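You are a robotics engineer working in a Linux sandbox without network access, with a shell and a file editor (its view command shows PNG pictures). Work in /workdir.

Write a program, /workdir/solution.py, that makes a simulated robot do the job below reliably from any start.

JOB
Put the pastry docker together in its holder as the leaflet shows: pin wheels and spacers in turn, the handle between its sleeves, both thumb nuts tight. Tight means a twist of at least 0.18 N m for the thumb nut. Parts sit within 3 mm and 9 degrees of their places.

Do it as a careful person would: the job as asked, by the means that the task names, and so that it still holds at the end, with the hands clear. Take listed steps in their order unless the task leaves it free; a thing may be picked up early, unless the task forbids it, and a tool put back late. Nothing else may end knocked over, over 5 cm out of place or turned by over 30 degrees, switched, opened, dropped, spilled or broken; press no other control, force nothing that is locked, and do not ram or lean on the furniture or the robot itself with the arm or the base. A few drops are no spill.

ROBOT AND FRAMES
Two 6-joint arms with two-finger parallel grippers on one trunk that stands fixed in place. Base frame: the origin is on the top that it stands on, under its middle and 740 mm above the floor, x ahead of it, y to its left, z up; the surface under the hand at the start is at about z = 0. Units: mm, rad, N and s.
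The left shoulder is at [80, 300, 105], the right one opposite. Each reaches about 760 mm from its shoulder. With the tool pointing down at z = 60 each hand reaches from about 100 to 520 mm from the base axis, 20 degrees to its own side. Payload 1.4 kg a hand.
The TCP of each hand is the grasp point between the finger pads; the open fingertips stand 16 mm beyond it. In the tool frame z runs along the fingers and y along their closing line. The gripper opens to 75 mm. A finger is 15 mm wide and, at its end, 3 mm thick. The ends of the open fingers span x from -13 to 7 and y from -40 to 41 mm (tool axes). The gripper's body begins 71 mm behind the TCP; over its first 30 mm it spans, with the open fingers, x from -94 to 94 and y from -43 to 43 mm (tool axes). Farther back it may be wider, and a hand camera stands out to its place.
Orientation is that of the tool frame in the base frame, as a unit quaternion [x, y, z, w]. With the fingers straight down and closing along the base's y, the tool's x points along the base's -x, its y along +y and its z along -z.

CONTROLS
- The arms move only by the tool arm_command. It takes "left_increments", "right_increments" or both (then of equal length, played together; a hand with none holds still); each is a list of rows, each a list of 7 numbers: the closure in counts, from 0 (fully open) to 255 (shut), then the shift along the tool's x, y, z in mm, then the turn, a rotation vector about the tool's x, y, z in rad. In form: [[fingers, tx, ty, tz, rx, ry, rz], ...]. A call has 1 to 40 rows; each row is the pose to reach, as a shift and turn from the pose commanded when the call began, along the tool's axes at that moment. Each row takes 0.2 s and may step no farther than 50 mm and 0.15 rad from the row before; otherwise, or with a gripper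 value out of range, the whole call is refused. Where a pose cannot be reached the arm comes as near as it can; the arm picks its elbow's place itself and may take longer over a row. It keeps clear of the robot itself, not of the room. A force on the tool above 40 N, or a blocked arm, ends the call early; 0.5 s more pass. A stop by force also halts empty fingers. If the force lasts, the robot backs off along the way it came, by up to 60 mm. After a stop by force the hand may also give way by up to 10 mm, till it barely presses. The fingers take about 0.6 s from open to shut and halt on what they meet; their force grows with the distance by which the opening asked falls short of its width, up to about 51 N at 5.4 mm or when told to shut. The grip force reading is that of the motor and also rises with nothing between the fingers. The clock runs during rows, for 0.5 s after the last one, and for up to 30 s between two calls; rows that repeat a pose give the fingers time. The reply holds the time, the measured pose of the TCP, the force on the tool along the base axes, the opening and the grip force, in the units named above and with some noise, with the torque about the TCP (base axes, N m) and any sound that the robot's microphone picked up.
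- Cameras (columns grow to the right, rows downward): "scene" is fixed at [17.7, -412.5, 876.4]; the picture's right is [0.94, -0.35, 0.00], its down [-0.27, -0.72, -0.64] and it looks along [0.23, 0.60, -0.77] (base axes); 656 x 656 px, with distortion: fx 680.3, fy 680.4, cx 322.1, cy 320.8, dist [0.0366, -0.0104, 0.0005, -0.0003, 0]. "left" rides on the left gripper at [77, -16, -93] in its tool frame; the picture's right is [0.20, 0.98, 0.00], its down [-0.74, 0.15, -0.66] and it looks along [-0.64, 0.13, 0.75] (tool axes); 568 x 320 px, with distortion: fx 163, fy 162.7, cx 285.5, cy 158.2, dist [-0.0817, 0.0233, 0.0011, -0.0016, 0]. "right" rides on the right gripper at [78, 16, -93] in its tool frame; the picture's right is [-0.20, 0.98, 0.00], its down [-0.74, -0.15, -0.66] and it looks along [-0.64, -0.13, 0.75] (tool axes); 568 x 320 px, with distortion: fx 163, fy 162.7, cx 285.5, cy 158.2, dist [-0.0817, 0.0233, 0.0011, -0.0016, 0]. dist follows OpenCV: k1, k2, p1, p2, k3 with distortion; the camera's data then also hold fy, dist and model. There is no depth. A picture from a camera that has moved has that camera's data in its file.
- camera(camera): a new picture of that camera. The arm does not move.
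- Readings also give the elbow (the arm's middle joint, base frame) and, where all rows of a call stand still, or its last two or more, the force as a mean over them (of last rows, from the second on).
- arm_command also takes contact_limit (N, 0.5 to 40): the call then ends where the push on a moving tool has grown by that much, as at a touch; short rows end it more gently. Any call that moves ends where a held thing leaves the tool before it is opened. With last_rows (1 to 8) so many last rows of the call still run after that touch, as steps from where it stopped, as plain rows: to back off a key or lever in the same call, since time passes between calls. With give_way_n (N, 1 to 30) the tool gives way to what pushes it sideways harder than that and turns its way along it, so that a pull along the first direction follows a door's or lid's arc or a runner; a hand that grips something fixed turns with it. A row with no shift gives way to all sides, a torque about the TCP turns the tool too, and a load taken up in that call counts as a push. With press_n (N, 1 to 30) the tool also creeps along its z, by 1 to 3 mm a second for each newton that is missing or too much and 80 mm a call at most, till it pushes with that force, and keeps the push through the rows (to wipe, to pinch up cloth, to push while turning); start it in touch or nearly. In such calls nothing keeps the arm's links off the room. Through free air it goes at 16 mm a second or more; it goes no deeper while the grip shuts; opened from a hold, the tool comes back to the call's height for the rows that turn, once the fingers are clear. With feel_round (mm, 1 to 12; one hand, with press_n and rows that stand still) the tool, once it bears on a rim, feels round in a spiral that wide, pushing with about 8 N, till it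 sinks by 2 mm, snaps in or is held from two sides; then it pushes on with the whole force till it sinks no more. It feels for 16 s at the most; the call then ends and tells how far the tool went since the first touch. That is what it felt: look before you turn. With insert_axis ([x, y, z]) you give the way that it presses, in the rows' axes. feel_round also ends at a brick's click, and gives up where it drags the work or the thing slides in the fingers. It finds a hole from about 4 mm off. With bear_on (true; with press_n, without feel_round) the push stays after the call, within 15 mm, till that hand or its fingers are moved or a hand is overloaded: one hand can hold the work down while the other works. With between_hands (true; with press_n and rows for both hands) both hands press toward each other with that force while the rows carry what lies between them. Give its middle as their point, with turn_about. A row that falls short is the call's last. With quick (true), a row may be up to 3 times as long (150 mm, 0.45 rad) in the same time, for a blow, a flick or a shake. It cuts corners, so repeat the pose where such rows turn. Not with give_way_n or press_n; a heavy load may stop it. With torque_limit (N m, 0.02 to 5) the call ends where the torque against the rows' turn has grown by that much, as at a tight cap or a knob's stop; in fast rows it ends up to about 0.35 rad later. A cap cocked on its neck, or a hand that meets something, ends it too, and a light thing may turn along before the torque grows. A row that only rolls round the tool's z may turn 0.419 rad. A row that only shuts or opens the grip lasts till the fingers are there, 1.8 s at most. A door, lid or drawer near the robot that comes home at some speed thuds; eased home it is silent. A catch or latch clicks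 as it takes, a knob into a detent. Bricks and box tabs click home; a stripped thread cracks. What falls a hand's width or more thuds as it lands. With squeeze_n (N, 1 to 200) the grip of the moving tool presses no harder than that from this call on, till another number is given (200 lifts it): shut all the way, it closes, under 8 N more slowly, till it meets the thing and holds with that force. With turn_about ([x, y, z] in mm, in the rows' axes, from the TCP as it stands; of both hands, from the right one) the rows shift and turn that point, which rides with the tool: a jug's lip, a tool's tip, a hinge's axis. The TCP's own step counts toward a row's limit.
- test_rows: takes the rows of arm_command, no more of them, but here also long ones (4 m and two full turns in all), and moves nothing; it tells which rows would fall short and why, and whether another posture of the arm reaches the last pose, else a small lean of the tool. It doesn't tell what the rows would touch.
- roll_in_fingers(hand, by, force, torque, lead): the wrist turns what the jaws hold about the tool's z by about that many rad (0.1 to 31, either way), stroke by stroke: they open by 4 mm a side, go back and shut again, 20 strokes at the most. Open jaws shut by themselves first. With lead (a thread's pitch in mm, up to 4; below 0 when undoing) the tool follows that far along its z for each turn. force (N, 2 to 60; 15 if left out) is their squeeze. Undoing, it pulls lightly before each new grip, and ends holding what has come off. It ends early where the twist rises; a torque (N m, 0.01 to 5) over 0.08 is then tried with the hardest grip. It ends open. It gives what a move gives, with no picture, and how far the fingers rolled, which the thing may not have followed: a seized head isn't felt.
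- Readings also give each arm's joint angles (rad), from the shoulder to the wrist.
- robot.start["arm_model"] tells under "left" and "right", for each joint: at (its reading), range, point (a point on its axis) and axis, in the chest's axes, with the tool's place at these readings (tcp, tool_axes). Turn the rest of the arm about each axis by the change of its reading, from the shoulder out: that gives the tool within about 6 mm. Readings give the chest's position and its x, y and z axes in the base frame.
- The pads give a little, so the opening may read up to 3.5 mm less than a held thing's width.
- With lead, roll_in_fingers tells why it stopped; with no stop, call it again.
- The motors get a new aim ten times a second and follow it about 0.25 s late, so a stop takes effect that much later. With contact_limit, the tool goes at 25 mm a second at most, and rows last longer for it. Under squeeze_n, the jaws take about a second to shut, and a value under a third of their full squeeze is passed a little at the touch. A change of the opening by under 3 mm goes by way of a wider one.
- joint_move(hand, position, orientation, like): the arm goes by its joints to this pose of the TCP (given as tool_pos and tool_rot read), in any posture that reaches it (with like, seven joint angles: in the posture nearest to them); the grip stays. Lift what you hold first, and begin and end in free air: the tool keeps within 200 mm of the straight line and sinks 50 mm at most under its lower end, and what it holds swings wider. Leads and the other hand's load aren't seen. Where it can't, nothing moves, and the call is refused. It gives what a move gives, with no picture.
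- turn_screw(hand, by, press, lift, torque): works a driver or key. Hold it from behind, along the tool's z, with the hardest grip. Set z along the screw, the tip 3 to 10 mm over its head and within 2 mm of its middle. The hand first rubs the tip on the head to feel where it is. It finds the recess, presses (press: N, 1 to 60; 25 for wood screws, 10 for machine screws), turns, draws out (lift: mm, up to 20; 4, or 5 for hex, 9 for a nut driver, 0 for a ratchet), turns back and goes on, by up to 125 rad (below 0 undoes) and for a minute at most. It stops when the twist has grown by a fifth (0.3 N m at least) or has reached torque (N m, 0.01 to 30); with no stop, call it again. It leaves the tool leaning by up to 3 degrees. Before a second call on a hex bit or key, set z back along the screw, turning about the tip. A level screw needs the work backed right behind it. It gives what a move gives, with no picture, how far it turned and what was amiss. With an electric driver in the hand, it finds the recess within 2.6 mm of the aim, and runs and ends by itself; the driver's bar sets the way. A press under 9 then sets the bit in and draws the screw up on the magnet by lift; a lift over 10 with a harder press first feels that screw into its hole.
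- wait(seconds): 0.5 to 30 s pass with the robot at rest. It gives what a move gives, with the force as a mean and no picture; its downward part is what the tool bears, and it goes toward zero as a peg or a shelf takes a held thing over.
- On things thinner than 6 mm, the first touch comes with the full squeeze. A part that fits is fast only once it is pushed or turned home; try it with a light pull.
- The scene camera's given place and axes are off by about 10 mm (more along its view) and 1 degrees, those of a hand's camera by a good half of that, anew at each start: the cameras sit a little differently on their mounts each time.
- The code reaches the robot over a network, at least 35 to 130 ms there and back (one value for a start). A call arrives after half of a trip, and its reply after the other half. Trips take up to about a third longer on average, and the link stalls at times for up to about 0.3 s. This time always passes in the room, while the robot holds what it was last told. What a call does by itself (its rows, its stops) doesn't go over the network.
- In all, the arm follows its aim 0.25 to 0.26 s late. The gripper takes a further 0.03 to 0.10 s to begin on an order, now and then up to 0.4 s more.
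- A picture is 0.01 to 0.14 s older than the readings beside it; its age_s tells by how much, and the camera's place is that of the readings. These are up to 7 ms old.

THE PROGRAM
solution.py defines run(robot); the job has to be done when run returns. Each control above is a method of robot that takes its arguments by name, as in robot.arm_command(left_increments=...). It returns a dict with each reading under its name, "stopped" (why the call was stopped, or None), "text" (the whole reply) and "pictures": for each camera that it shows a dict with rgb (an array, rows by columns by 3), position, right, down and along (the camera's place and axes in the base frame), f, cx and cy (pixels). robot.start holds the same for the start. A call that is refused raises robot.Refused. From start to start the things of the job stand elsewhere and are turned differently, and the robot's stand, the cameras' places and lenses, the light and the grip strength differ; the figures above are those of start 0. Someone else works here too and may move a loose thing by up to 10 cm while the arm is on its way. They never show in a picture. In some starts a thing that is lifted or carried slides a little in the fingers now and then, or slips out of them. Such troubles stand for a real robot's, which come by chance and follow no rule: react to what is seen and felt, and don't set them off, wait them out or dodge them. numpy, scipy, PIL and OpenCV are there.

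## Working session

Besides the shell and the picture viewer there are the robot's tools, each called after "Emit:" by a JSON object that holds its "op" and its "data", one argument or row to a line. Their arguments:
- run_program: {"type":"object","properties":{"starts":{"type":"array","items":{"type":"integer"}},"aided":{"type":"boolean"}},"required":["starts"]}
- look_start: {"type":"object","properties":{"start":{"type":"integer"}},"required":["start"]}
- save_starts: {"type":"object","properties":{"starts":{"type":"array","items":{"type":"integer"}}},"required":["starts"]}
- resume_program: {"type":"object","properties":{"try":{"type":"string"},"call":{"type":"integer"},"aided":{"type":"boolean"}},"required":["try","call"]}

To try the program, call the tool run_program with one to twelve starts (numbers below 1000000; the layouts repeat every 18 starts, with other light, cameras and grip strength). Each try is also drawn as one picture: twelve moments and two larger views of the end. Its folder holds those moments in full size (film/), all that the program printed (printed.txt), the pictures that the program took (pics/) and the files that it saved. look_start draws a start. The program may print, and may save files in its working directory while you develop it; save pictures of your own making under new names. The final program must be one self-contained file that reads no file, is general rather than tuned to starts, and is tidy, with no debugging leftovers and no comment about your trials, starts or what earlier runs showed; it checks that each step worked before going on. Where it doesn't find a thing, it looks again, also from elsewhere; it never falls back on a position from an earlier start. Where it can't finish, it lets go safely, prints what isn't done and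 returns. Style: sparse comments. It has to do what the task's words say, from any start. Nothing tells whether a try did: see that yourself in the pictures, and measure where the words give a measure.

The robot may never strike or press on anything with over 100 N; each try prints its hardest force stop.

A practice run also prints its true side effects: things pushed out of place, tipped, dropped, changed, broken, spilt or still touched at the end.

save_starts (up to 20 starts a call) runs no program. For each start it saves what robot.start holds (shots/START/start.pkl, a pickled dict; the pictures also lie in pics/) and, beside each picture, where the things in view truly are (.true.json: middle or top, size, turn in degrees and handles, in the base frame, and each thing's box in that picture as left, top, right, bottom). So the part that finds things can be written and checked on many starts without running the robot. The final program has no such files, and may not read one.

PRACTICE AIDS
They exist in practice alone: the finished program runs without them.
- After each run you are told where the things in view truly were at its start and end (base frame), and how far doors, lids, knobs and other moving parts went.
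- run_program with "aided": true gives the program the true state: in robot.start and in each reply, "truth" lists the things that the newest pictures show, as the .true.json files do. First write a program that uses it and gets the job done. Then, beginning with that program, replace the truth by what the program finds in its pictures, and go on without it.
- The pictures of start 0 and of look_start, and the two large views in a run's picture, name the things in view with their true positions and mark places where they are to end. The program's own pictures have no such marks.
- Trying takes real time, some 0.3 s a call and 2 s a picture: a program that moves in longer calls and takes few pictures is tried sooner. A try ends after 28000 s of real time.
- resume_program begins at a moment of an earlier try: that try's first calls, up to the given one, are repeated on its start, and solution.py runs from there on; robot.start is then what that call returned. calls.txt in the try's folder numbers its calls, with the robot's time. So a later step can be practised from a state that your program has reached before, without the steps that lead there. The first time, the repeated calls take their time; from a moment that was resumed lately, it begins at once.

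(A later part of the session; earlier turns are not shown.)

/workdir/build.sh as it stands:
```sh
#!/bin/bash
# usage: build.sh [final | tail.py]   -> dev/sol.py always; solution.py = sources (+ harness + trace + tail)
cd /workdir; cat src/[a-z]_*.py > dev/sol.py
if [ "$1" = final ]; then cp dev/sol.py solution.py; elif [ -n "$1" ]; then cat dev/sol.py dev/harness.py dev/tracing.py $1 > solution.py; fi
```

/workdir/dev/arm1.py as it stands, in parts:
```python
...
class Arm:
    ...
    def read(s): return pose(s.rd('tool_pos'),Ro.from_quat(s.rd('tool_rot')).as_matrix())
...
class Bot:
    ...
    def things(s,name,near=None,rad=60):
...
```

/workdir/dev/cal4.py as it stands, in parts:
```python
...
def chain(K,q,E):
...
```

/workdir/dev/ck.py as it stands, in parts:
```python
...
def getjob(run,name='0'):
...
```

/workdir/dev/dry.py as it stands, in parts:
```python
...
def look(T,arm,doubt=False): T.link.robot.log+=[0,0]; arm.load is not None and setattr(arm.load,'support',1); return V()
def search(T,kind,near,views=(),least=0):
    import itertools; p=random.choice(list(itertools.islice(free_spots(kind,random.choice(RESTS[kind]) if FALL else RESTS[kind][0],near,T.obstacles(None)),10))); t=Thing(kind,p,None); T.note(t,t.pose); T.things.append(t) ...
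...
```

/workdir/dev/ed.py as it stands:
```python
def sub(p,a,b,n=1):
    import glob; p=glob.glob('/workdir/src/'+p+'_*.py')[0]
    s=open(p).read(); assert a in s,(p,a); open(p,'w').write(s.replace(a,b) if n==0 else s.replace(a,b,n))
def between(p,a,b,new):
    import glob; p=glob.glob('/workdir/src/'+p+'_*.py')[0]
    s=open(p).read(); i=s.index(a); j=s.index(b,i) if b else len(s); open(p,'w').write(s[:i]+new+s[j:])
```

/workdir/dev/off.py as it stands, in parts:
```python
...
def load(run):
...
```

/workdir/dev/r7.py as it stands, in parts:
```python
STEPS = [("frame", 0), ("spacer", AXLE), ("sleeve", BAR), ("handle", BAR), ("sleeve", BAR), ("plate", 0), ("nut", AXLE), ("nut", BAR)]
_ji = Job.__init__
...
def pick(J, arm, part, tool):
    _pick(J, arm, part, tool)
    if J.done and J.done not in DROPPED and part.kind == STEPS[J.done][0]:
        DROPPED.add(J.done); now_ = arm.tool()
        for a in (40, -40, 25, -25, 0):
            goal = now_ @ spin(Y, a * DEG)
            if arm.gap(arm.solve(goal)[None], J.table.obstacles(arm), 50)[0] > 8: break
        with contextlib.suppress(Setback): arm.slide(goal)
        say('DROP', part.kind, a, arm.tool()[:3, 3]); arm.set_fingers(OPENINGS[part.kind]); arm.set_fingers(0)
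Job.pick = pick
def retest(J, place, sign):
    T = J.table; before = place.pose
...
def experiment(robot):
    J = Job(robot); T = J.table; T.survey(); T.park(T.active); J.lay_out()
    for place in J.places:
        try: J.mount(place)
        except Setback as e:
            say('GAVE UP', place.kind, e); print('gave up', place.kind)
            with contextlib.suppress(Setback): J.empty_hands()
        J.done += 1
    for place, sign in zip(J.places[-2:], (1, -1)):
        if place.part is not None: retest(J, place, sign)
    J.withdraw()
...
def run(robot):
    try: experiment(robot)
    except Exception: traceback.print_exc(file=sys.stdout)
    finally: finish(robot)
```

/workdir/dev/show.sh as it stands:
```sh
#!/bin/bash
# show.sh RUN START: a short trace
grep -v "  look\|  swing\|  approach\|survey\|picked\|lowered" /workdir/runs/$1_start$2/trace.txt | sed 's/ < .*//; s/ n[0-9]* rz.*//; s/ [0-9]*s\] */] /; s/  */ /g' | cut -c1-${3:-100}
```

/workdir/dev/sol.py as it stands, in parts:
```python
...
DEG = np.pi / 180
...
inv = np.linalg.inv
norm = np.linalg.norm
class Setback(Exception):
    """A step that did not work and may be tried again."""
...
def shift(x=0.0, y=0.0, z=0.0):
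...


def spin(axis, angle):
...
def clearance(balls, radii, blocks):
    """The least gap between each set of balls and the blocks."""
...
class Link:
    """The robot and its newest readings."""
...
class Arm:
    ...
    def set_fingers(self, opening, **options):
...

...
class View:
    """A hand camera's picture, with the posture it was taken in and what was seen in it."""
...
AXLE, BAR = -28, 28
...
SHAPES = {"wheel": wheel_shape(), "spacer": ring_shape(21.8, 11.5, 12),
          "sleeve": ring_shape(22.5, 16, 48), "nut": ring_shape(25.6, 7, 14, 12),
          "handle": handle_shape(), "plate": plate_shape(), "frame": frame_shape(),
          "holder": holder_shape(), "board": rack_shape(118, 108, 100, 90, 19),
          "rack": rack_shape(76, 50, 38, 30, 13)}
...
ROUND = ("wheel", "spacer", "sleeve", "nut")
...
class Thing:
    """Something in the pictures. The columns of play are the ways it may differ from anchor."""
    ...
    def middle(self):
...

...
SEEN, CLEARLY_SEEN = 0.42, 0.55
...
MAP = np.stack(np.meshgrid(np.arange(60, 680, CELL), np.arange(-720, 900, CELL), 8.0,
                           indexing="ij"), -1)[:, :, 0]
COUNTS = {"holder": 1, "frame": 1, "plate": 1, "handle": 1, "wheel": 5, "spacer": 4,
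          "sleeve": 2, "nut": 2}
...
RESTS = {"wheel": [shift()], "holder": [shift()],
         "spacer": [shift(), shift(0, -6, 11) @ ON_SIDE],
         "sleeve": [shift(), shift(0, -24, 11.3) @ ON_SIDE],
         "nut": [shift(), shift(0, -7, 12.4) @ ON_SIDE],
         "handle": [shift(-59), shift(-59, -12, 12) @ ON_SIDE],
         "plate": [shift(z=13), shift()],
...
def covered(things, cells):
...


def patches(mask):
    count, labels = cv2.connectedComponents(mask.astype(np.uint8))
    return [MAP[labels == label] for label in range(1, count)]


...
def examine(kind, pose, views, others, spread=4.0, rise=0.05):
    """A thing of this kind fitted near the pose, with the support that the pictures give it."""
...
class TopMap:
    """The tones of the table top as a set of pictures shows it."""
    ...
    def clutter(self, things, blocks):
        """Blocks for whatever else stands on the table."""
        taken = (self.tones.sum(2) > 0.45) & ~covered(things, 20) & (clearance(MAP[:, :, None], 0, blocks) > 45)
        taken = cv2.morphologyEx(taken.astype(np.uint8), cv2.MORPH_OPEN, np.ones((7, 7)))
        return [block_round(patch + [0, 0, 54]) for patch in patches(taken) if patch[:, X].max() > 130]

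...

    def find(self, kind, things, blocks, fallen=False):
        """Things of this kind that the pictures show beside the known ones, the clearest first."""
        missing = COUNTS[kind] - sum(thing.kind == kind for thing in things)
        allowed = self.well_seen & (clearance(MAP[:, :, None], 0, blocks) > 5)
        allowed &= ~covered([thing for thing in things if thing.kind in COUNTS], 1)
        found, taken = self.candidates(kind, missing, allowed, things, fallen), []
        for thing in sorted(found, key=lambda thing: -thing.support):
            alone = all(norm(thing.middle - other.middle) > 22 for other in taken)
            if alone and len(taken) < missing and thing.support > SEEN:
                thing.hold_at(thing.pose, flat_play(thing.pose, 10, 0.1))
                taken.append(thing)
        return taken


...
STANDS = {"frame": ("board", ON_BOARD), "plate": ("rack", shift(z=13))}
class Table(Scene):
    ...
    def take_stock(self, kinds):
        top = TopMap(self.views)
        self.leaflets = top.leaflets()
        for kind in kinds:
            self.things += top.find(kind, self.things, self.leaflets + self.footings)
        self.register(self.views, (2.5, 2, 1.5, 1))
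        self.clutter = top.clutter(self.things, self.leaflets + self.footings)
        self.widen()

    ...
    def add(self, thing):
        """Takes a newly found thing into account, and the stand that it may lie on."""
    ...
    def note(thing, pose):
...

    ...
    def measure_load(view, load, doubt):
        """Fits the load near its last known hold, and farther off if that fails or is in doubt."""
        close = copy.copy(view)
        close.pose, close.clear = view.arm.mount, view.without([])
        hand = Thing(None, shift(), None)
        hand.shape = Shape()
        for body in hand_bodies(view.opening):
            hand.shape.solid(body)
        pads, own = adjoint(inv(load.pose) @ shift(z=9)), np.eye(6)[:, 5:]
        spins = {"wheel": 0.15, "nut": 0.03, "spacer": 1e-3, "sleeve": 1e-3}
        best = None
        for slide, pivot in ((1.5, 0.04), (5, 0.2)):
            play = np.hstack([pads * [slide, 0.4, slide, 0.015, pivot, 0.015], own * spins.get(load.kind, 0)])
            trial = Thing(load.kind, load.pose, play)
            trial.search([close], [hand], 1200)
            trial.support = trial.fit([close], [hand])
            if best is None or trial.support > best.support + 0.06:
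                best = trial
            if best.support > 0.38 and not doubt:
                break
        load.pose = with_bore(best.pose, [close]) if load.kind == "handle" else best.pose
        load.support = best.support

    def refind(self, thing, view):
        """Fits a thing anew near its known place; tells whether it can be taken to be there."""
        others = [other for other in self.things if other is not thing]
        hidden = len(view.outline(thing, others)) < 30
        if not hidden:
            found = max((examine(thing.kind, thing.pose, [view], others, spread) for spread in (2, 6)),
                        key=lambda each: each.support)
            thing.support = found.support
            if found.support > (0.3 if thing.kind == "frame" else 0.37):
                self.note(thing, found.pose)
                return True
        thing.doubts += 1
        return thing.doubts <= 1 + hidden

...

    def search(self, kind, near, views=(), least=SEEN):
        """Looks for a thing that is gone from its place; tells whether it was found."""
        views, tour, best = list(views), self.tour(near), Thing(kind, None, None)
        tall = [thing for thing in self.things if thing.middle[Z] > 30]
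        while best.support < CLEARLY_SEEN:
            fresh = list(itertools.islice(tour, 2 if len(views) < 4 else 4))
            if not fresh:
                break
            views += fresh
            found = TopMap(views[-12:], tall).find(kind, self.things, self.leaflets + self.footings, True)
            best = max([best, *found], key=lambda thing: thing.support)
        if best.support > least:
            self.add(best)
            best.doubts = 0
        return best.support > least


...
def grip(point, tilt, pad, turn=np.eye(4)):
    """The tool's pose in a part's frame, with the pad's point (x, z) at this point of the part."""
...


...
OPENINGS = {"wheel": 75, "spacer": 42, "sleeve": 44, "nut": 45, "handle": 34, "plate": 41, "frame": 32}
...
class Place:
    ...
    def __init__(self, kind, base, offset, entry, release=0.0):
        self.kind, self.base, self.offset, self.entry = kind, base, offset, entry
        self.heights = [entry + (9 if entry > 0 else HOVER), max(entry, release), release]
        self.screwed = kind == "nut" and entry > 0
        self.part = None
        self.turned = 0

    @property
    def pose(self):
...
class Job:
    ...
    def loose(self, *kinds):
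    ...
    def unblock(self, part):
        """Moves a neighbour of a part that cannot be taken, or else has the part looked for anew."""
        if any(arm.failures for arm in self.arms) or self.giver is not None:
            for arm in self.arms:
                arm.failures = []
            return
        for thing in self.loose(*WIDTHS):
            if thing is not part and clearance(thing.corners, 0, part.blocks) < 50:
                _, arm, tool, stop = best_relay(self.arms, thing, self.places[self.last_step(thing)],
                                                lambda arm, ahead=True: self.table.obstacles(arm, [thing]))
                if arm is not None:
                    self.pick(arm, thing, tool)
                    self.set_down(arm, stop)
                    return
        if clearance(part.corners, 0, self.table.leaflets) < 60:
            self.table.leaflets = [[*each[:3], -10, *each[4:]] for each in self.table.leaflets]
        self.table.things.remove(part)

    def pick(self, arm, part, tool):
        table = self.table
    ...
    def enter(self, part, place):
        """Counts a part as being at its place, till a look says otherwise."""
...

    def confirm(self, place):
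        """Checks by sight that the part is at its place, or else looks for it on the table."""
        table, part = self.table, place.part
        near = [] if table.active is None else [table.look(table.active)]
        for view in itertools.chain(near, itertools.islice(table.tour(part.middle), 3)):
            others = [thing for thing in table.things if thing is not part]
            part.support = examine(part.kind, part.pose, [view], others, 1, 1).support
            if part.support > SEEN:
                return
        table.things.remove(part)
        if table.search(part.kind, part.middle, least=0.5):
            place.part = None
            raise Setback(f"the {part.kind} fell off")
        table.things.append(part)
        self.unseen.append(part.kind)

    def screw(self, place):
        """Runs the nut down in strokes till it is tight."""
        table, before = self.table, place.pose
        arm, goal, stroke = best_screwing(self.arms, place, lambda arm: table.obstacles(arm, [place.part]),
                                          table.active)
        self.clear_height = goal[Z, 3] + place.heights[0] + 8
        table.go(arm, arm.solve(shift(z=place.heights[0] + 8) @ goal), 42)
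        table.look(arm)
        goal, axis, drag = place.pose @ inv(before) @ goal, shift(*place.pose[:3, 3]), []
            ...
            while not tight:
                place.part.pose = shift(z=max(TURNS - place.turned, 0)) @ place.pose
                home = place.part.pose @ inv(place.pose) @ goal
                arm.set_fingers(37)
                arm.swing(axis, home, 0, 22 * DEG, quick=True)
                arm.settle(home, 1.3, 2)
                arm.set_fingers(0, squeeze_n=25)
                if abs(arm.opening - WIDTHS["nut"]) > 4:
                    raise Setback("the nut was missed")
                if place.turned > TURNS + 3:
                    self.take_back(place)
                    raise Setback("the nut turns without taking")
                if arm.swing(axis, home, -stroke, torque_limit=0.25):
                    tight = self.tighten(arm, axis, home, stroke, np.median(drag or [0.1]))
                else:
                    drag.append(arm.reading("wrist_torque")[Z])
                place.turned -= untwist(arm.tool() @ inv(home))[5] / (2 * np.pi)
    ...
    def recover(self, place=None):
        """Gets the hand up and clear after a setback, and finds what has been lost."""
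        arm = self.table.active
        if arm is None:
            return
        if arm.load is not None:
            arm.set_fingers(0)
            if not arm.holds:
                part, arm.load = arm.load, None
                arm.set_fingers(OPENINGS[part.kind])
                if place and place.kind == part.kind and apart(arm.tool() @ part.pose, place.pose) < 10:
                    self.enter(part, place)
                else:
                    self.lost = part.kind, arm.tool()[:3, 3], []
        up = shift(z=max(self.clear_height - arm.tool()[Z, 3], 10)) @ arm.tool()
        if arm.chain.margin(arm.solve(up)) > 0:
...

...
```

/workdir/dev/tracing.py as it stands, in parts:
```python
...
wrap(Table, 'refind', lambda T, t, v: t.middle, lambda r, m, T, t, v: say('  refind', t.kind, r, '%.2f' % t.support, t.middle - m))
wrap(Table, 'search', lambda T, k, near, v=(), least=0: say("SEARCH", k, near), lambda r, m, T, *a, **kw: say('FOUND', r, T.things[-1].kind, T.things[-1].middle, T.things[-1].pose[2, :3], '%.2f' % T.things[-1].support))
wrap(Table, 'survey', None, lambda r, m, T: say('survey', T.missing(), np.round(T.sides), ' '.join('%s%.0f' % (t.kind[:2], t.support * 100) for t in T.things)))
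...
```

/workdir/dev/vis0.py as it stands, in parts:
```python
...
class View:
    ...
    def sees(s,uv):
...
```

```bash
cd /workdir; ls runs/040_start77/pics | grep png | tr '\n' ' ' | sed 's/_left.png/l/g; s/_right.png/r/g' | cut -c150-900; cat dev/off.py | head -50; dev/show.sh 039 11 80 | awk '/step 1 /,0' | grep -v "unblock\|SEARCH\|sink\|refind.*True\|DROP\|slipped out" | head -60
```

```text
094l 099l 1002l 1005l 1018l 102l 1031l 1034l 1045l 1058l 1061l 106l 1073l 1083l 1092l 1095l 1098l 109l 1101l 1104l 113l 116l 1209l 1212l 1221l 122l 1232l 1244l 1247l 128l 1358l 1361l 140l 162r 176r 179l 191l 198l 207l 215l 226l 229l 240l 252l 256l 266l 270l 279l 282l 293l 303l 306l 320l 323l 335l 339l 351l 360l 363l 374l 387l 390l 404l 413l 416l 419l 422l 426l 429l 433l 437l 440l 444l 448l 452l 456l 460l 464l 467l 470l 474l 489l 498l 508l 517l 526l 535l 545l 554l 563l 572l 582l 591l 602l 605l 608l 617l 627l 636l 645l 654l 664l 673l 682l 691l 700l 710l 723l 732l 743l 747l 757l 773l 785l 788l 791l 794l 797l 800l 805l 816l 828l 840l 854l 857l 869l 878l 881l 891l 902l 905l 910l 920l 934l 946l 962l 968l 977l 989l 
import os; os.environ['OMP_NUM_THREADS']='1'; os.environ['OPENBLAS_NUM_THREADS']='1'
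import pickle,glob,time,sys
from sol import *
from mont import mont,rundir
np.set_printoptions(precision=1,suppress=True,linewidth=200)
class Fake:
    Refused=KeyError
def load(run):
    d=rundir(run); L=pickle.load(open(d+'/log.pkl','rb')); r=Fake(); r.start=L[0][2]; r.dir=d; r.log=L
    link=Link(r); arms={h:Arm(link,h) for h in('left','right')}; pics=[]; last=r.start; truth={}
    files=sorted([f for f in glob.glob(d+'/pics/*.png') if '/000_' not in f],key=lambda f:int(os.path.basename(f).split('_')[0]))
    for i,(n,k,x) in enumerate(L):
        if 'left_tool_pos' in x: last=x
        for t in x.get('truth') or []: truth.setdefault((t['name'],*t['centre']),t)
        if n=='camera':
            f=files.pop(0)
            if k['camera']=='scene': continue
            h=k['camera']; p=dict(x['pictures'][h]); p['rgb']=cv2.imread(f)[:,:,::-1]; pics.append((i,h,p,last))
    return r,arms,pics,list(truth.values())
def view(arms,pic):
    i,h,p,last=pic; arms[h].link.reply=last; v=View(arms[h],p); v.i=i; return v
def bgr(im): return np.ascontiguousarray(np.clip(im[...,::-1],0,255).astype(np.uint8))
RUNS=['22.0','22.1']+[f'23.{i}' for i in range(2,8)]
def overlay(v,things,k=3,box=None,others=()):
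    im=cv2.resize(bgr(v.rgb),None,fx=k,fy=k,interpolation=cv2.INTER_CUBIC)
    for t in things:
        for u in (v.outline(t,[o for o in others if o is not t])[:,3:5]+.5)*k-.5:
            x,y=int(round(u[0])),int(round(u[1])); im[max(0,y):y+2,max(0,x):x+2]=(0,255,0)
    if box is not None:
        u=(v.locate(np.array(box[0],float))[0]*k).astype(int).clip(0,[568*k,320*k]); r=box[1]*k; im=np.pad(im,((r,r),(r,r),(0,0)))[u[1]:u[1]+2*r,u[0]:u[0]+2*r]
    return im
[121] === step 1 spacer
[121] pick spacer [368.9 296. 6. ] left tilt 24
[137] enter spacer
[140] confirm spacer 0.43
[140] === step 2 sleeve
[140] pick sleeve [387. 154.9 24. ] left tilt 24
[157] enter sleeve
[175] FOUND True sleeve [388.1 182.8 11.3] [ 0. -1. -0.] 0.88
[175] SETBACK the sleeve fell off
[176] pick sleeve [387.4 103.6 24. ] left tilt 24
[199] enter sleeve
[202] confirm sleeve 0.72
[202] === step 3 handle
[202] pick handle [165.2 -87.6 12.2] right tilt 35
[211] SETBACK the handle was missed
[213] pick handle [165.3 -90.1 12.2] right tilt 35
[216] refind handle False 0.12 [0. 0. 0.]
[216] SETBACK the handle is gone from its place
[223] FOUND True handle [145.8 -35.6 12.2] [ 0. -0. 1.] 0.77
[223] pick handle [145.8 -35.6 12.2] left tilt 20
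[238] NOTE heard: thud
[239] set_down handle [301.7 -86.7 0.1]
[257] FOUND True handle [175.5 -44. 12. ] [ 0. -1. -0.] 0.90
[257] pick handle [175.5 -44. 12. ] right tilt 14
[278] enter handle
[281] confirm handle 0.45
[281] === step 4 sleeve
[281] pick sleeve [388.4 182.8 11.3] left tilt 32
[298] enter sleeve
[305] confirm sleeve 0.70
[305] === step 5 plate
[311] FOUND True rack [469.8 209.1 6.5] [-0. -0. 1.] 0.00
[311] pick plate [469.8 209.1 15.5] left tilt 24
[328] enter plate
[335] confirm plate 0.63
[335] === step 6 nut
[335] pick nut [340.3 86.5 7. ] left tilt 33
[353] enter nut
[371] FOUND True nut [348.1 169.4 7. ] [0. 0. 1.] 0.78
[371] SETBACK the nut fell off
[372] pick nut [348.1 169.4 7. ] left tilt 33
[407] enter nut
[416] confirm nut 0.43
[416] screw
[423] SETBACK the nut was missed
[433] confirm nut 0.45
[433] screw
[440] SETBACK the nut was missed
[450] confirm nut 0.46
[450] screw
[457] SETBACK the nut was missed
[467] confirm nut 0.53
[467] screw
[474] SETBACK the nut was missed
[493] FOUND True nut [453. 210.2 7. ] [0. 0. 1.] 0.59
[493] SETBACK the nut fell off
[494] pick nut [453. 210.2 7. ] left tilt 32
[504] SETBACK the nut was missed
[506] pick nut [452.8 210.2 7. ] left tilt 24
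[509] refind nut False 0.28 [0. 0. 0.]
```

```bash
cd /workdir; python3 - <<'E'
import cv2,numpy as np
ims=[]
for c in (390,404,413,474,489,498,545,710,732,743,757,773):
    im=cv2.imread(f'runs/040_start77/pics/{c}_left.png')[20:300,120:460]; im=cv2.resize(im,None,fx=1.3,fy=1.3); cv2.putText(im,str(c),(5,20),0,.7,(0,0,255),2); ims.append(im)
cv2.imwrite('v/a.png',np.vstack([np.hstack(ims[i:i+4]) for i in (0,4,8)]))
E
```

```text
(no output)
```

View /workdir/v/a.png

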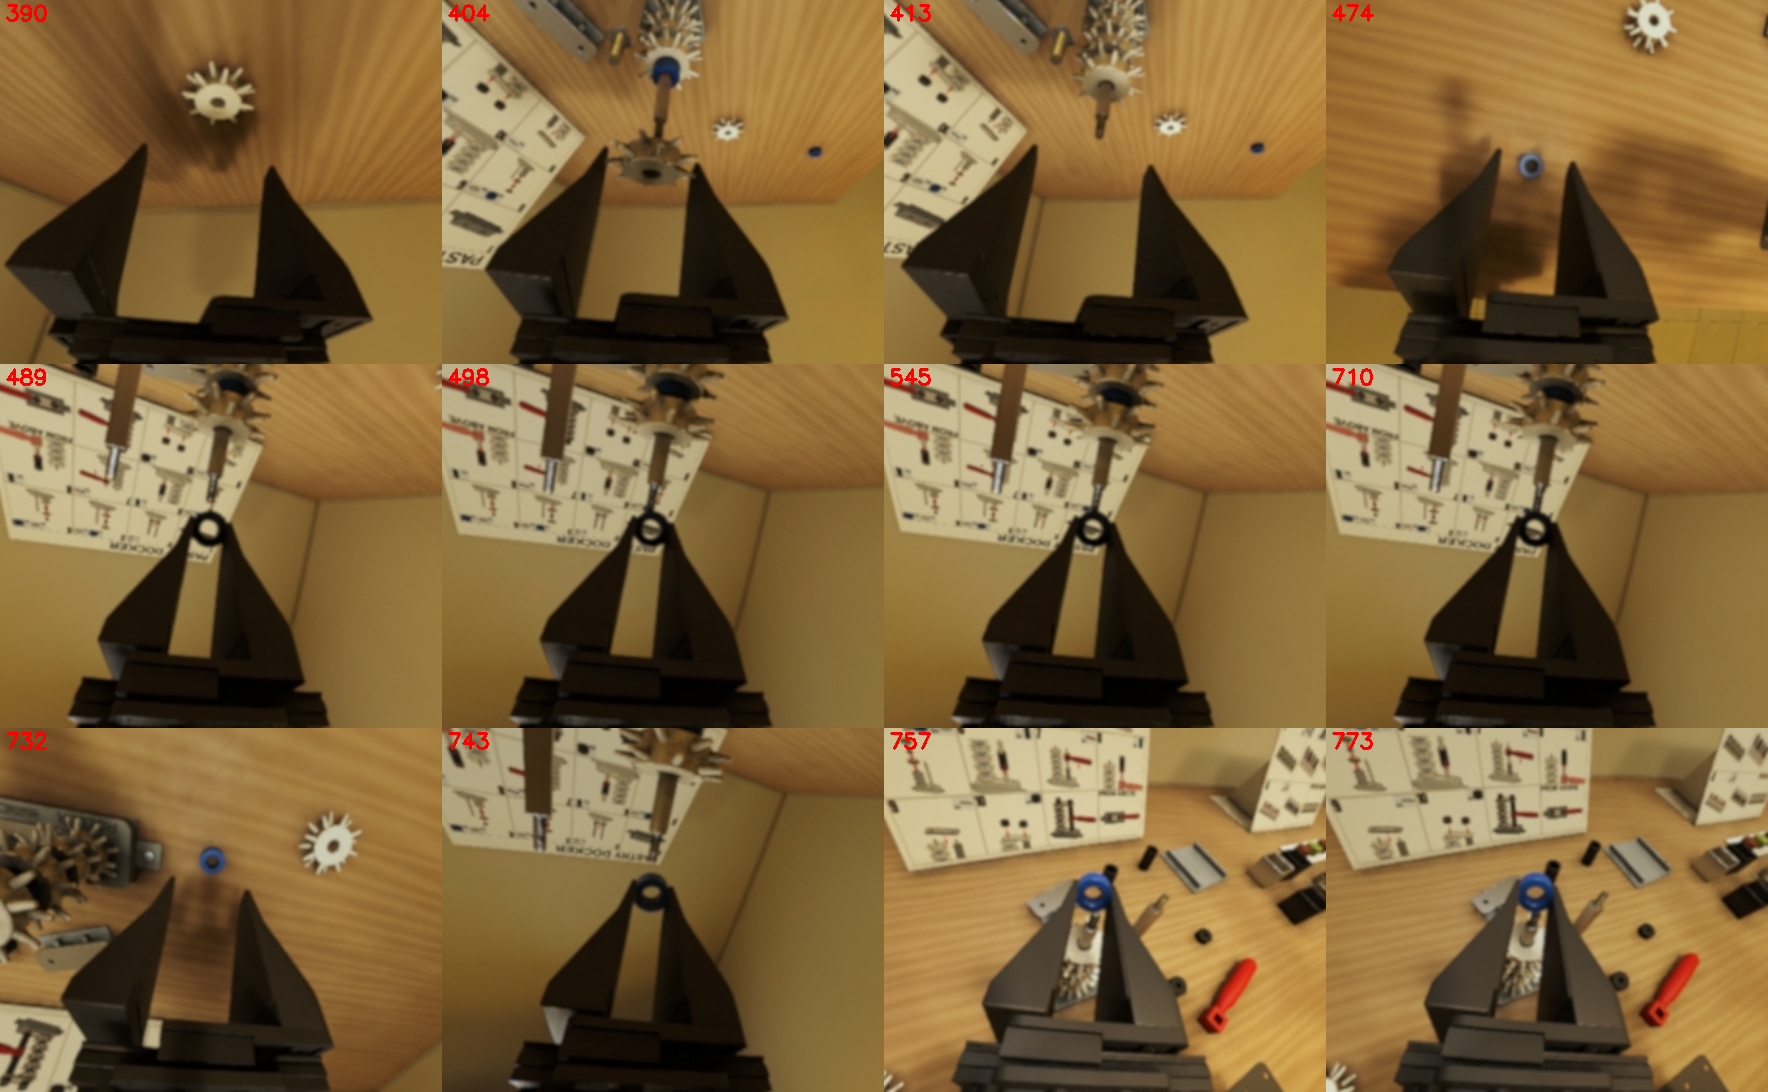

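```bash
cd /workdir/dev; python3 - <<'E'
from ed import *
# finding
sub('f','''def patches(mask):''','''def clear_of(blocks, room=5):
    return clearance(MAP[:, :, None], 0, blocks) > room


def patches(mask):''')
sub('f','''(clearance(MAP[:, :, None], 0, blocks) > 45)''','''clear_of(blocks, 45)''')
sub('f','''    def find(self, kind, things, blocks, fallen=False):''','''    def find(self, kind, things, area, fallen=False):''')
sub('f','''        allowed = self.well_seen & (clearance(MAP[:, :, None], 0, blocks) > 5)
        allowed &= ~covered([thing for thing in things if thing.kind in COUNTS], 1)
''','''        allowed = area & self.well_seen & ~covered([thing for thing in things if thing.kind in COUNTS], 1)
''')
sub('g','''top.find(kind, self.things, self.leaflets + self.footings)''','''top.find(kind, self.things, clear_of(self.leaflets + self.footings))''')
between('g','    def search(self, kind',None,'''    def lookalikes(self, kind):
        """Blocks of the stands and larger strangers, whose edges could be taken for this kind."""
        stands = [stand for owner, (stand, _) in STANDS.items() if owner != kind]
        return ([each for thing in self.things if thing.kind in stands for each in thing.blocks]
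                + [each for each in self.clutter if norm(each[4:6]) > 2 * SHAPES[kind].radius + 15])

    def search(self, kind, near, views=(), everywhere=True):
        """Looks for a thing that is gone from its place, first close by; tells whether it was found."""
        def close(points):
            return norm((points - near)[..., :2], axis=-1) < 180

        def merit(thing):
            return thing.support - 0.1 * (not close(thing.middle))

        views, tour, found = list(views), self.tour(near), []
        tall = [thing for thing in self.things if thing.middle[Z] > 30]
        for count, wide in [(2, False), (2, False), (4, everywhere)] + [(4, True)] * 8 * everywhere:
            fresh = list(itertools.islice(tour, count))
            if fresh:
                views += fresh
                area = close(MAP) | (clear_of(self.lookalikes(kind)) & wide)
                area &= clear_of(self.leaflets + self.footings)
                found += TopMap(views[-12:], tall).find(kind, self.things, area, True)
            if any(merit(thing) > CLEARLY_SEEN for thing in found):
                break
        found = [thing for thing in found if everywhere or thing.support > 0.5]
        if found:
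            best = max(found, key=merit)
            self.add(best)
            best.doubts -= int(close(best.middle))
        return bool(found)
''')
sub('g','''            found = max((examine(thing.kind, thing.pose, [view], others, spread) for spread in (2, 6)),
                        key=lambda each: each.support)
''','''            trials = [(thing.pose, 2), (thing.pose, 6)]
            if thing.kind in ROUND and not (thing.upright and thing.doubts):
                trials += [(shift(*thing.middle[:2]) @ spin(Z, yaw * DEG) @ rest, 6)
                           for rest, step in zip(RESTS[thing.kind], (180, 30)) for yaw in range(0, 180, step)]
            found = max((examine(thing.kind, pose, [view], others, spread) for pose, spread in trials),
                        key=lambda each: each.support + 0.08 * each.upright)
''')
sub('g','''        for slide, pivot in ((1.5, 0.04), (5, 0.2)):
''','''        middle, tumbles = shift(*load.middle), (-45, 45, 90) * (doubt and load.kind in ROUND)
        for slide, pivot, angle in [(1.5, 0.04, 0), (5, 0.2, 0)] + [(3, 0.25, angle) for angle in tumbles]:
''')
sub('g','''Thing(load.kind, load.pose, play)''','''Thing(load.kind, middle @ spin(Y, angle * DEG) @ inv(middle) @ load.pose, play)''')
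sub('h','''        self.part = None
        self.turned = 0
''','''        self.part, self.doubted = None, False
        self.turned = 0
''')
between('i','    def confirm(','    def screw(','''    def confirm(self, place):
        """Checks by sight that the part is at its place and, if in doubt, that it is not on the table."""
        table, part = self.table, place.part
        doubted, place.doubted = place.doubted, False
        seen = table.sees(part)
        if doubted or not seen:
            table.things.remove(part)
            if table.search(part.kind, part.middle, everywhere=False) or (doubted and not seen):
                place.part = None
                raise Setback(f"the {part.kind} fell off")
            table.things.append(part)
        if not seen:
            self.unseen.append(part.kind)

''')
sub('g','''    def lookalikes(''','''    def sees(self, thing):
        """Whether the nearest hand, or else a few pictures from high up, show the thing at its place."""
        others = [other for other in self.things if other is not thing]
        near = [] if self.active is None else [self.look(self.active)]
        for view in itertools.chain(near, itertools.islice(self.tour(thing.middle), 3)):
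            thing.support = examine(thing.kind, thing.pose, [view], others, 1, 1).support
            if thing.support > SEEN:
                return True
        return False

    def lookalikes(''')
sub('i','''                    raise Setback("the nut was missed")''','''                    place.doubted = True
                    raise Setback("the nut was missed")''')
sub('i','''                    self.enter(part, place)
                else:''','''                    self.enter(part, place)
                    place.doubted = True
                else:''')
sub('i','''*each[4:]] for each in self.table.leaflets]
        self.table.things.remove(part)
''','''*each[4:]] for each in self.table.leaflets]
        self.table.things.remove(part)
        self.table.search(part.kind, part.middle)
''')
E
sed -i 's/lambda T, k, near, v=(), least=0: say/lambda T, k, near, v=(), everywhere=0: say/; s/T.things\[-1\].kind, T.things\[-1\].middle, T.things\[-1\].pose\[2, :3\], .%.2f. % T.things\[-1\].support))/*(lambda t: (t.kind, t.middle, t.pose[2, :3], "%.2f" % t.support))([t for t in T.things if t.kind in COUNTS][-1])))/' tracing.py; grep -n FOUND tracing.py | cut -c1-330
sed -i 's/views=(),least=0/views=(),everywhere=0/' dry.py
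python3 - <<'E'
s=open('r7.py').read()
s=s.replace('''STEPS = [("frame", 0), ("spacer", AXLE), ("sleeve", BAR), ("handle", BAR), ("sleeve", BAR), ("plate", 0), ("nut", AXLE), ("nut", BAR)]''','''STEPS = [("frame", 0), ("spacer", AXLE), ("sleeve", BAR), ("plate", 0), ("nut", AXLE)]
class Enough(Exception): pass
_call = Link.call
def call(s, *a, **k):
    if len(s.robot.log) > 640: raise Enough()
    return _call(s, *a, **k)
Link.call = call''')
s=s.replace("for a in (40, -40, 25, -25, 0):","k = (int(abs(J.places[0].pose[0, 3]) * 100) + J.done) % 2\n        for a in ((30, -30, 20, -20, 0), (8, -8, 0))[k]:")
s=s.replace("arm.set_fingers(OPENINGS[part.kind]); arm.set_fingers(0)","arm.set_fingers(OPENINGS[part.kind]); arm.set_fingers(0)\n        for t in J.loose(part.kind): t.landmark = False\n        raise Setback('let go')")
s=s.replace("zip(J.places[-2:], (1, -1))","zip(J.places[-1:], (1 if J.places[0].pose[1, 3] > 100 else -1,))")
s=s.replace("    except Exception: traceback","    except Enough: print('enough')\n    except Exception: traceback")
open('r7.py','w').write(s)
E
cd ..; ./build.sh dev/r7.py; cd dev; timeout 250 python3 dry.py 38.72 0.15 fall 2>&1 | tail -6 | cut -c1-150
cat > t51.py <<'E'
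"""smoke test of search/refind/measure_load on the pictures of a final-build run"""
from ck import *
import json
J=getjob('36.59','8'); T=J.table; arm=T.arms[0]
def pic(c):
    p=json.load(open(f'/workdir/runs/040_start77/pics/{c}_left.json')); p['rgb']=cv2.imread(f'/workdir/runs/040_start77/pics/{c}_left.png')[:,:,::-1]; p.setdefault('f',p.get('fx')); return p
Q=[416,419,422,426,429,433,437,440,444,448,452,456,460,464,467,470]
def tour(near):
    for c in Q:
        T.picture=lambda a:View(a,pic(c)); yield T.look(arm)
T.tour=tour
for t in J.loose('spacer'): print(t.middle); T.things.remove(t)
t0=time.time(); print(T.search('spacer',J.places[8].pose[:3,3]),T.things[-1].middle,T.things[-1].support,T.things[-1].doubts,time.time()-t0)
print(T.search('spacer',J.places[8].pose[:3,3],everywhere=False))
t=T.things[-1]; T.picture=lambda a:View(a,pic(474)); v=T.look(arm); T.note(t,shift(*t.middle[:2])@RESTS['spacer'][1]); print(T.refind(t,v),t.middle,t.support,t.upright)
arm.link.reply['left_grip_width']=21; v=View(arm,pic(498))
for tilt in (40,52):
  for d in (False,True):
    l=Thing('spacer',inv(grip((0,0,7),tilt,(1,11.5))),None); T.measure_load(v,l,d); print(tilt,d,l.support,l.pose[:3,2],l.middle)
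T.active=None; print(T.sees(J.frame))
E
python3 t51.py
```

```text
30:wrap(Table, 'search', lambda T, k, near, v=(), everywhere=0: say("SEARCH", k, near), lambda r, m, T, *a, **kw: say('FOUND', r, *(lambda t: (t.kind, t.middle, t.pose[2, :3], "%.2f" % t.support))([t for t in T.things if t.kind in COUNTS][-1])))
  File "/workdir/dev/sol.py", line 363, in travel
    for corner in self.route(goal, blocks, max(self.opening, opening or 0)):
                  ~~~~~~~~~~^^^^^^^^^^^^^^^^^^^^^^^^^^^^^^^^^^^^^^^^^^^^^^^
  File "/workdir/dev/sol.py", line 341, in route
    raise Setback("no free way")
sol.Setback: no free way
[371.2 509.1   6. ]
True [ 65.3 698.9  11. ] 0.5495623017148427 1 3.4902877807617188
False
True [ 64.1 687.4   6. ] 0.8327617620129876 True
40 False 0.2898550724637681 [-0.7 -0.  -0.8] [-8.8 -0.1  7.9]
40 True 0.6365389582864526 [ 0.5 -0.  -0.8] [-7.   0.1 11. ]
52 False 0.31796762281358587 [-0.8 -0.  -0.6] [-3.2  0.   4.8]
52 True 0.5577553126318544 [ 0.5 -0.  -0.9] [-6.8  0.2 11.3]
True
```

```bash
cd /workdir; ls; cat build.sh; wc -l src/*; diff -r src src_038 | head -300
```

```text
build.sh
dev
pics
runs
shots
solution.py
solution_final_040.py
src
src_025
src_027
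src_034
src_036
src_038
start0
v
#!/bin/bash
# usage: build.sh [final | tail.py]   -> dev/sol.py always; solution.py = sources (+ harness + trace + tail)
cd /workdir; cat src/[a-z]_*.py > dev/sol.py
if [ "$1" = final ]; then cp dev/sol.py solution.py; elif [ -n "$1" ]; then cat dev/sol.py dev/harness.py dev/tracing.py $1 > solution.py; fi
  102 src/a_geometry.py
  344 src/b_arm.py
  194 src/c_view.py
  154 src/d_shapes.py
  211 src/e_scene.py
  165 src/f_find.py
  240 src/g_table.py
  197 src/h_plan.py
  469 src/i_job.py
 2076 total
diff -r src/f_find.py src_038/f_find.py
37,40d36
< def clear_of(blocks, room=5):
<     return clearance(MAP[:, :, None], 0, blocks) > room
< 
< 
118c114
<         taken = (self.tones.sum(2) > 0.45) & ~covered(things, 20) & clear_of(blocks, 45)
---
>         taken = (self.tones.sum(2) > 0.45) & ~covered(things, 20) & (clearance(MAP[:, :, None], 0, blocks) > 45)
155c151
<     def find(self, kind, things, area, fallen=False):
---
>     def find(self, kind, things, blocks, fallen=False):
158c154,155
<         allowed = area & self.well_seen & ~covered([thing for thing in things if thing.kind in COUNTS], 1)
---
>         allowed = self.well_seen & (clearance(MAP[:, :, None], 0, blocks) > 5)
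>         allowed &= ~covered([thing for thing in things if thing.kind in COUNTS], 1)
diff -r src/g_table.py src_038/g_table.py
81c81
<             self.things += top.find(kind, self.things, clear_of(self.leaflets + self.footings))
---
>             self.things += top.find(kind, self.things, self.leaflets + self.footings)
153,154c153
<         middle, tumbles = shift(*load.middle), (-45, 45, 90) * (doubt and load.kind in ROUND)
<         for slide, pivot, angle in [(1.5, 0.04, 0), (5, 0.2, 0)] + [(3, 0.25, angle) for angle in tumbles]:
---
>         for slide, pivot in ((1.5, 0.04), (5, 0.2)):
156c155
<             trial = Thing(load.kind, middle @ spin(Y, angle * DEG) @ inv(middle) @ load.pose, play)
---
>             trial = Thing(load.kind, load.pose, play)
171,176c170,171
<             trials = [(thing.pose, 2), (thing.pose, 6)]
<             if thing.kind in ROUND and not (thing.upright and thing.doubts):
<                 trials += [(shift(*thing.middle[:2]) @ spin(Z, yaw * DEG) @ rest, 6)
<                            for rest, step in zip(RESTS[thing.kind], (180, 30)) for yaw in range(0, 180, step)]
<             found = max((examine(thing.kind, pose, [view], others, spread) for pose, spread in trials),
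<                         key=lambda each: each.support + 0.08 * each.upright)
---
>             found = max((examine(thing.kind, thing.pose, [view], others, spread) for spread in (2, 6)),
>                         key=lambda each: each.support)
200,224c195,197
<     def sees(self, thing):
<         """Whether the nearest hand, or else a few pictures from high up, show the thing at its place."""
<         others = [other for other in self.things if other is not thing]
<         near = [] if self.active is None else [self.look(self.active)]
<         for view in itertools.chain(near, itertools.islice(self.tour(thing.middle), 3)):
<             thing.support = examine(thing.kind, thing.pose, [view], others, 1, 1).support
<             if thing.support > SEEN:
<                 return True
<         return False
< 
<     def lookalikes(self, kind):
<         """Blocks of the stands and larger strangers, whose edges could be taken for this kind."""
<         stands = [stand for owner, (stand, _) in STANDS.items() if owner != kind]
<         return ([each for thing in self.things if thing.kind in stands for each in thing.blocks]
<                 + [each for each in self.clutter if norm(each[4:6]) > 2 * SHAPES[kind].radius + 15])
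< 
<     def search(self, kind, near, views=(), everywhere=True):
<         """Looks for a thing that is gone from its place, first close by; tells whether it was found."""
<         def close(points):
<             return norm((points - near)[..., :2], axis=-1) < 180
< 
<         def merit(thing):
<             return thing.support - 0.1 * (not close(thing.middle))
< 
<         views, tour, found = list(views), self.tour(near), []
---
>     def search(self, kind, near, views=(), least=SEEN):
>         """Looks for a thing that is gone from its place; tells whether it was found."""
>         views, tour, best = list(views), self.tour(near), Thing(kind, None, None)
226,233c199,201
<         for count, wide in [(2, False), (2, False), (4, everywhere)] + [(4, True)] * 8 * everywhere:
<             fresh = list(itertools.islice(tour, count))
<             if fresh:
<                 views += fresh
<                 area = close(MAP) | (clear_of(self.lookalikes(kind)) & wide)
<                 area &= clear_of(self.leaflets + self.footings)
<                 found += TopMap(views[-12:], tall).find(kind, self.things, area, True)
<             if any(merit(thing) > CLEARLY_SEEN for thing in found):
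---
>         while best.support < CLEARLY_SEEN:
>             fresh = list(itertools.islice(tour, 2 if len(views) < 4 else 4))
>             if not fresh:
235,237c203,206
<         found = [thing for thing in found if everywhere or thing.support > 0.5]
<         if found:
<             best = max(found, key=merit)
---
>             views += fresh
>             found = TopMap(views[-12:], tall).find(kind, self.things, self.leaflets + self.footings, True)
>             best = max([best, *found], key=lambda thing: thing.support)
>         if best.support > least:
239,240c208,209
<             best.doubts -= int(close(best.middle))
<         return bool(found)
---
>             best.doubts = 0
>         return best.support > least
diff -r src/h_plan.py src_038/h_plan.py
68c68
<         self.part, self.doubted = None, False
---
>         self.part = None
diff -r src/i_job.py src_038/i_job.py
102d101
<         self.table.search(part.kind, part.middle)
281c280
<         """Checks by sight that the part is at its place and, if in doubt, that it is not on the table."""
---
>         """Checks by sight that the part is at its place, or else looks for it on the table."""
283,292c282,293
<         doubted, place.doubted = place.doubted, False
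<         seen = table.sees(part)
<         if doubted or not seen:
<             table.things.remove(part)
<             if table.search(part.kind, part.middle, everywhere=False) or (doubted and not seen):
<                 place.part = None
<                 raise Setback(f"the {part.kind} fell off")
<             table.things.append(part)
<         if not seen:
<             self.unseen.append(part.kind)
---
>         near = [] if table.active is None else [table.look(table.active)]
>         for view in itertools.chain(near, itertools.islice(table.tour(part.middle), 3)):
>             others = [thing for thing in table.things if thing is not part]
>             part.support = examine(part.kind, part.pose, [view], others, 1, 1).support
>             if part.support > SEEN:
>                 return
>         table.things.remove(part)
>         if table.search(part.kind, part.middle, least=0.5):
>             place.part = None
>             raise Setback(f"the {part.kind} fell off")
>         table.things.append(part)
>         self.unseen.append(part.kind)
314d314
<                     place.doubted = True
362d361
<                     place.doubted = True
```

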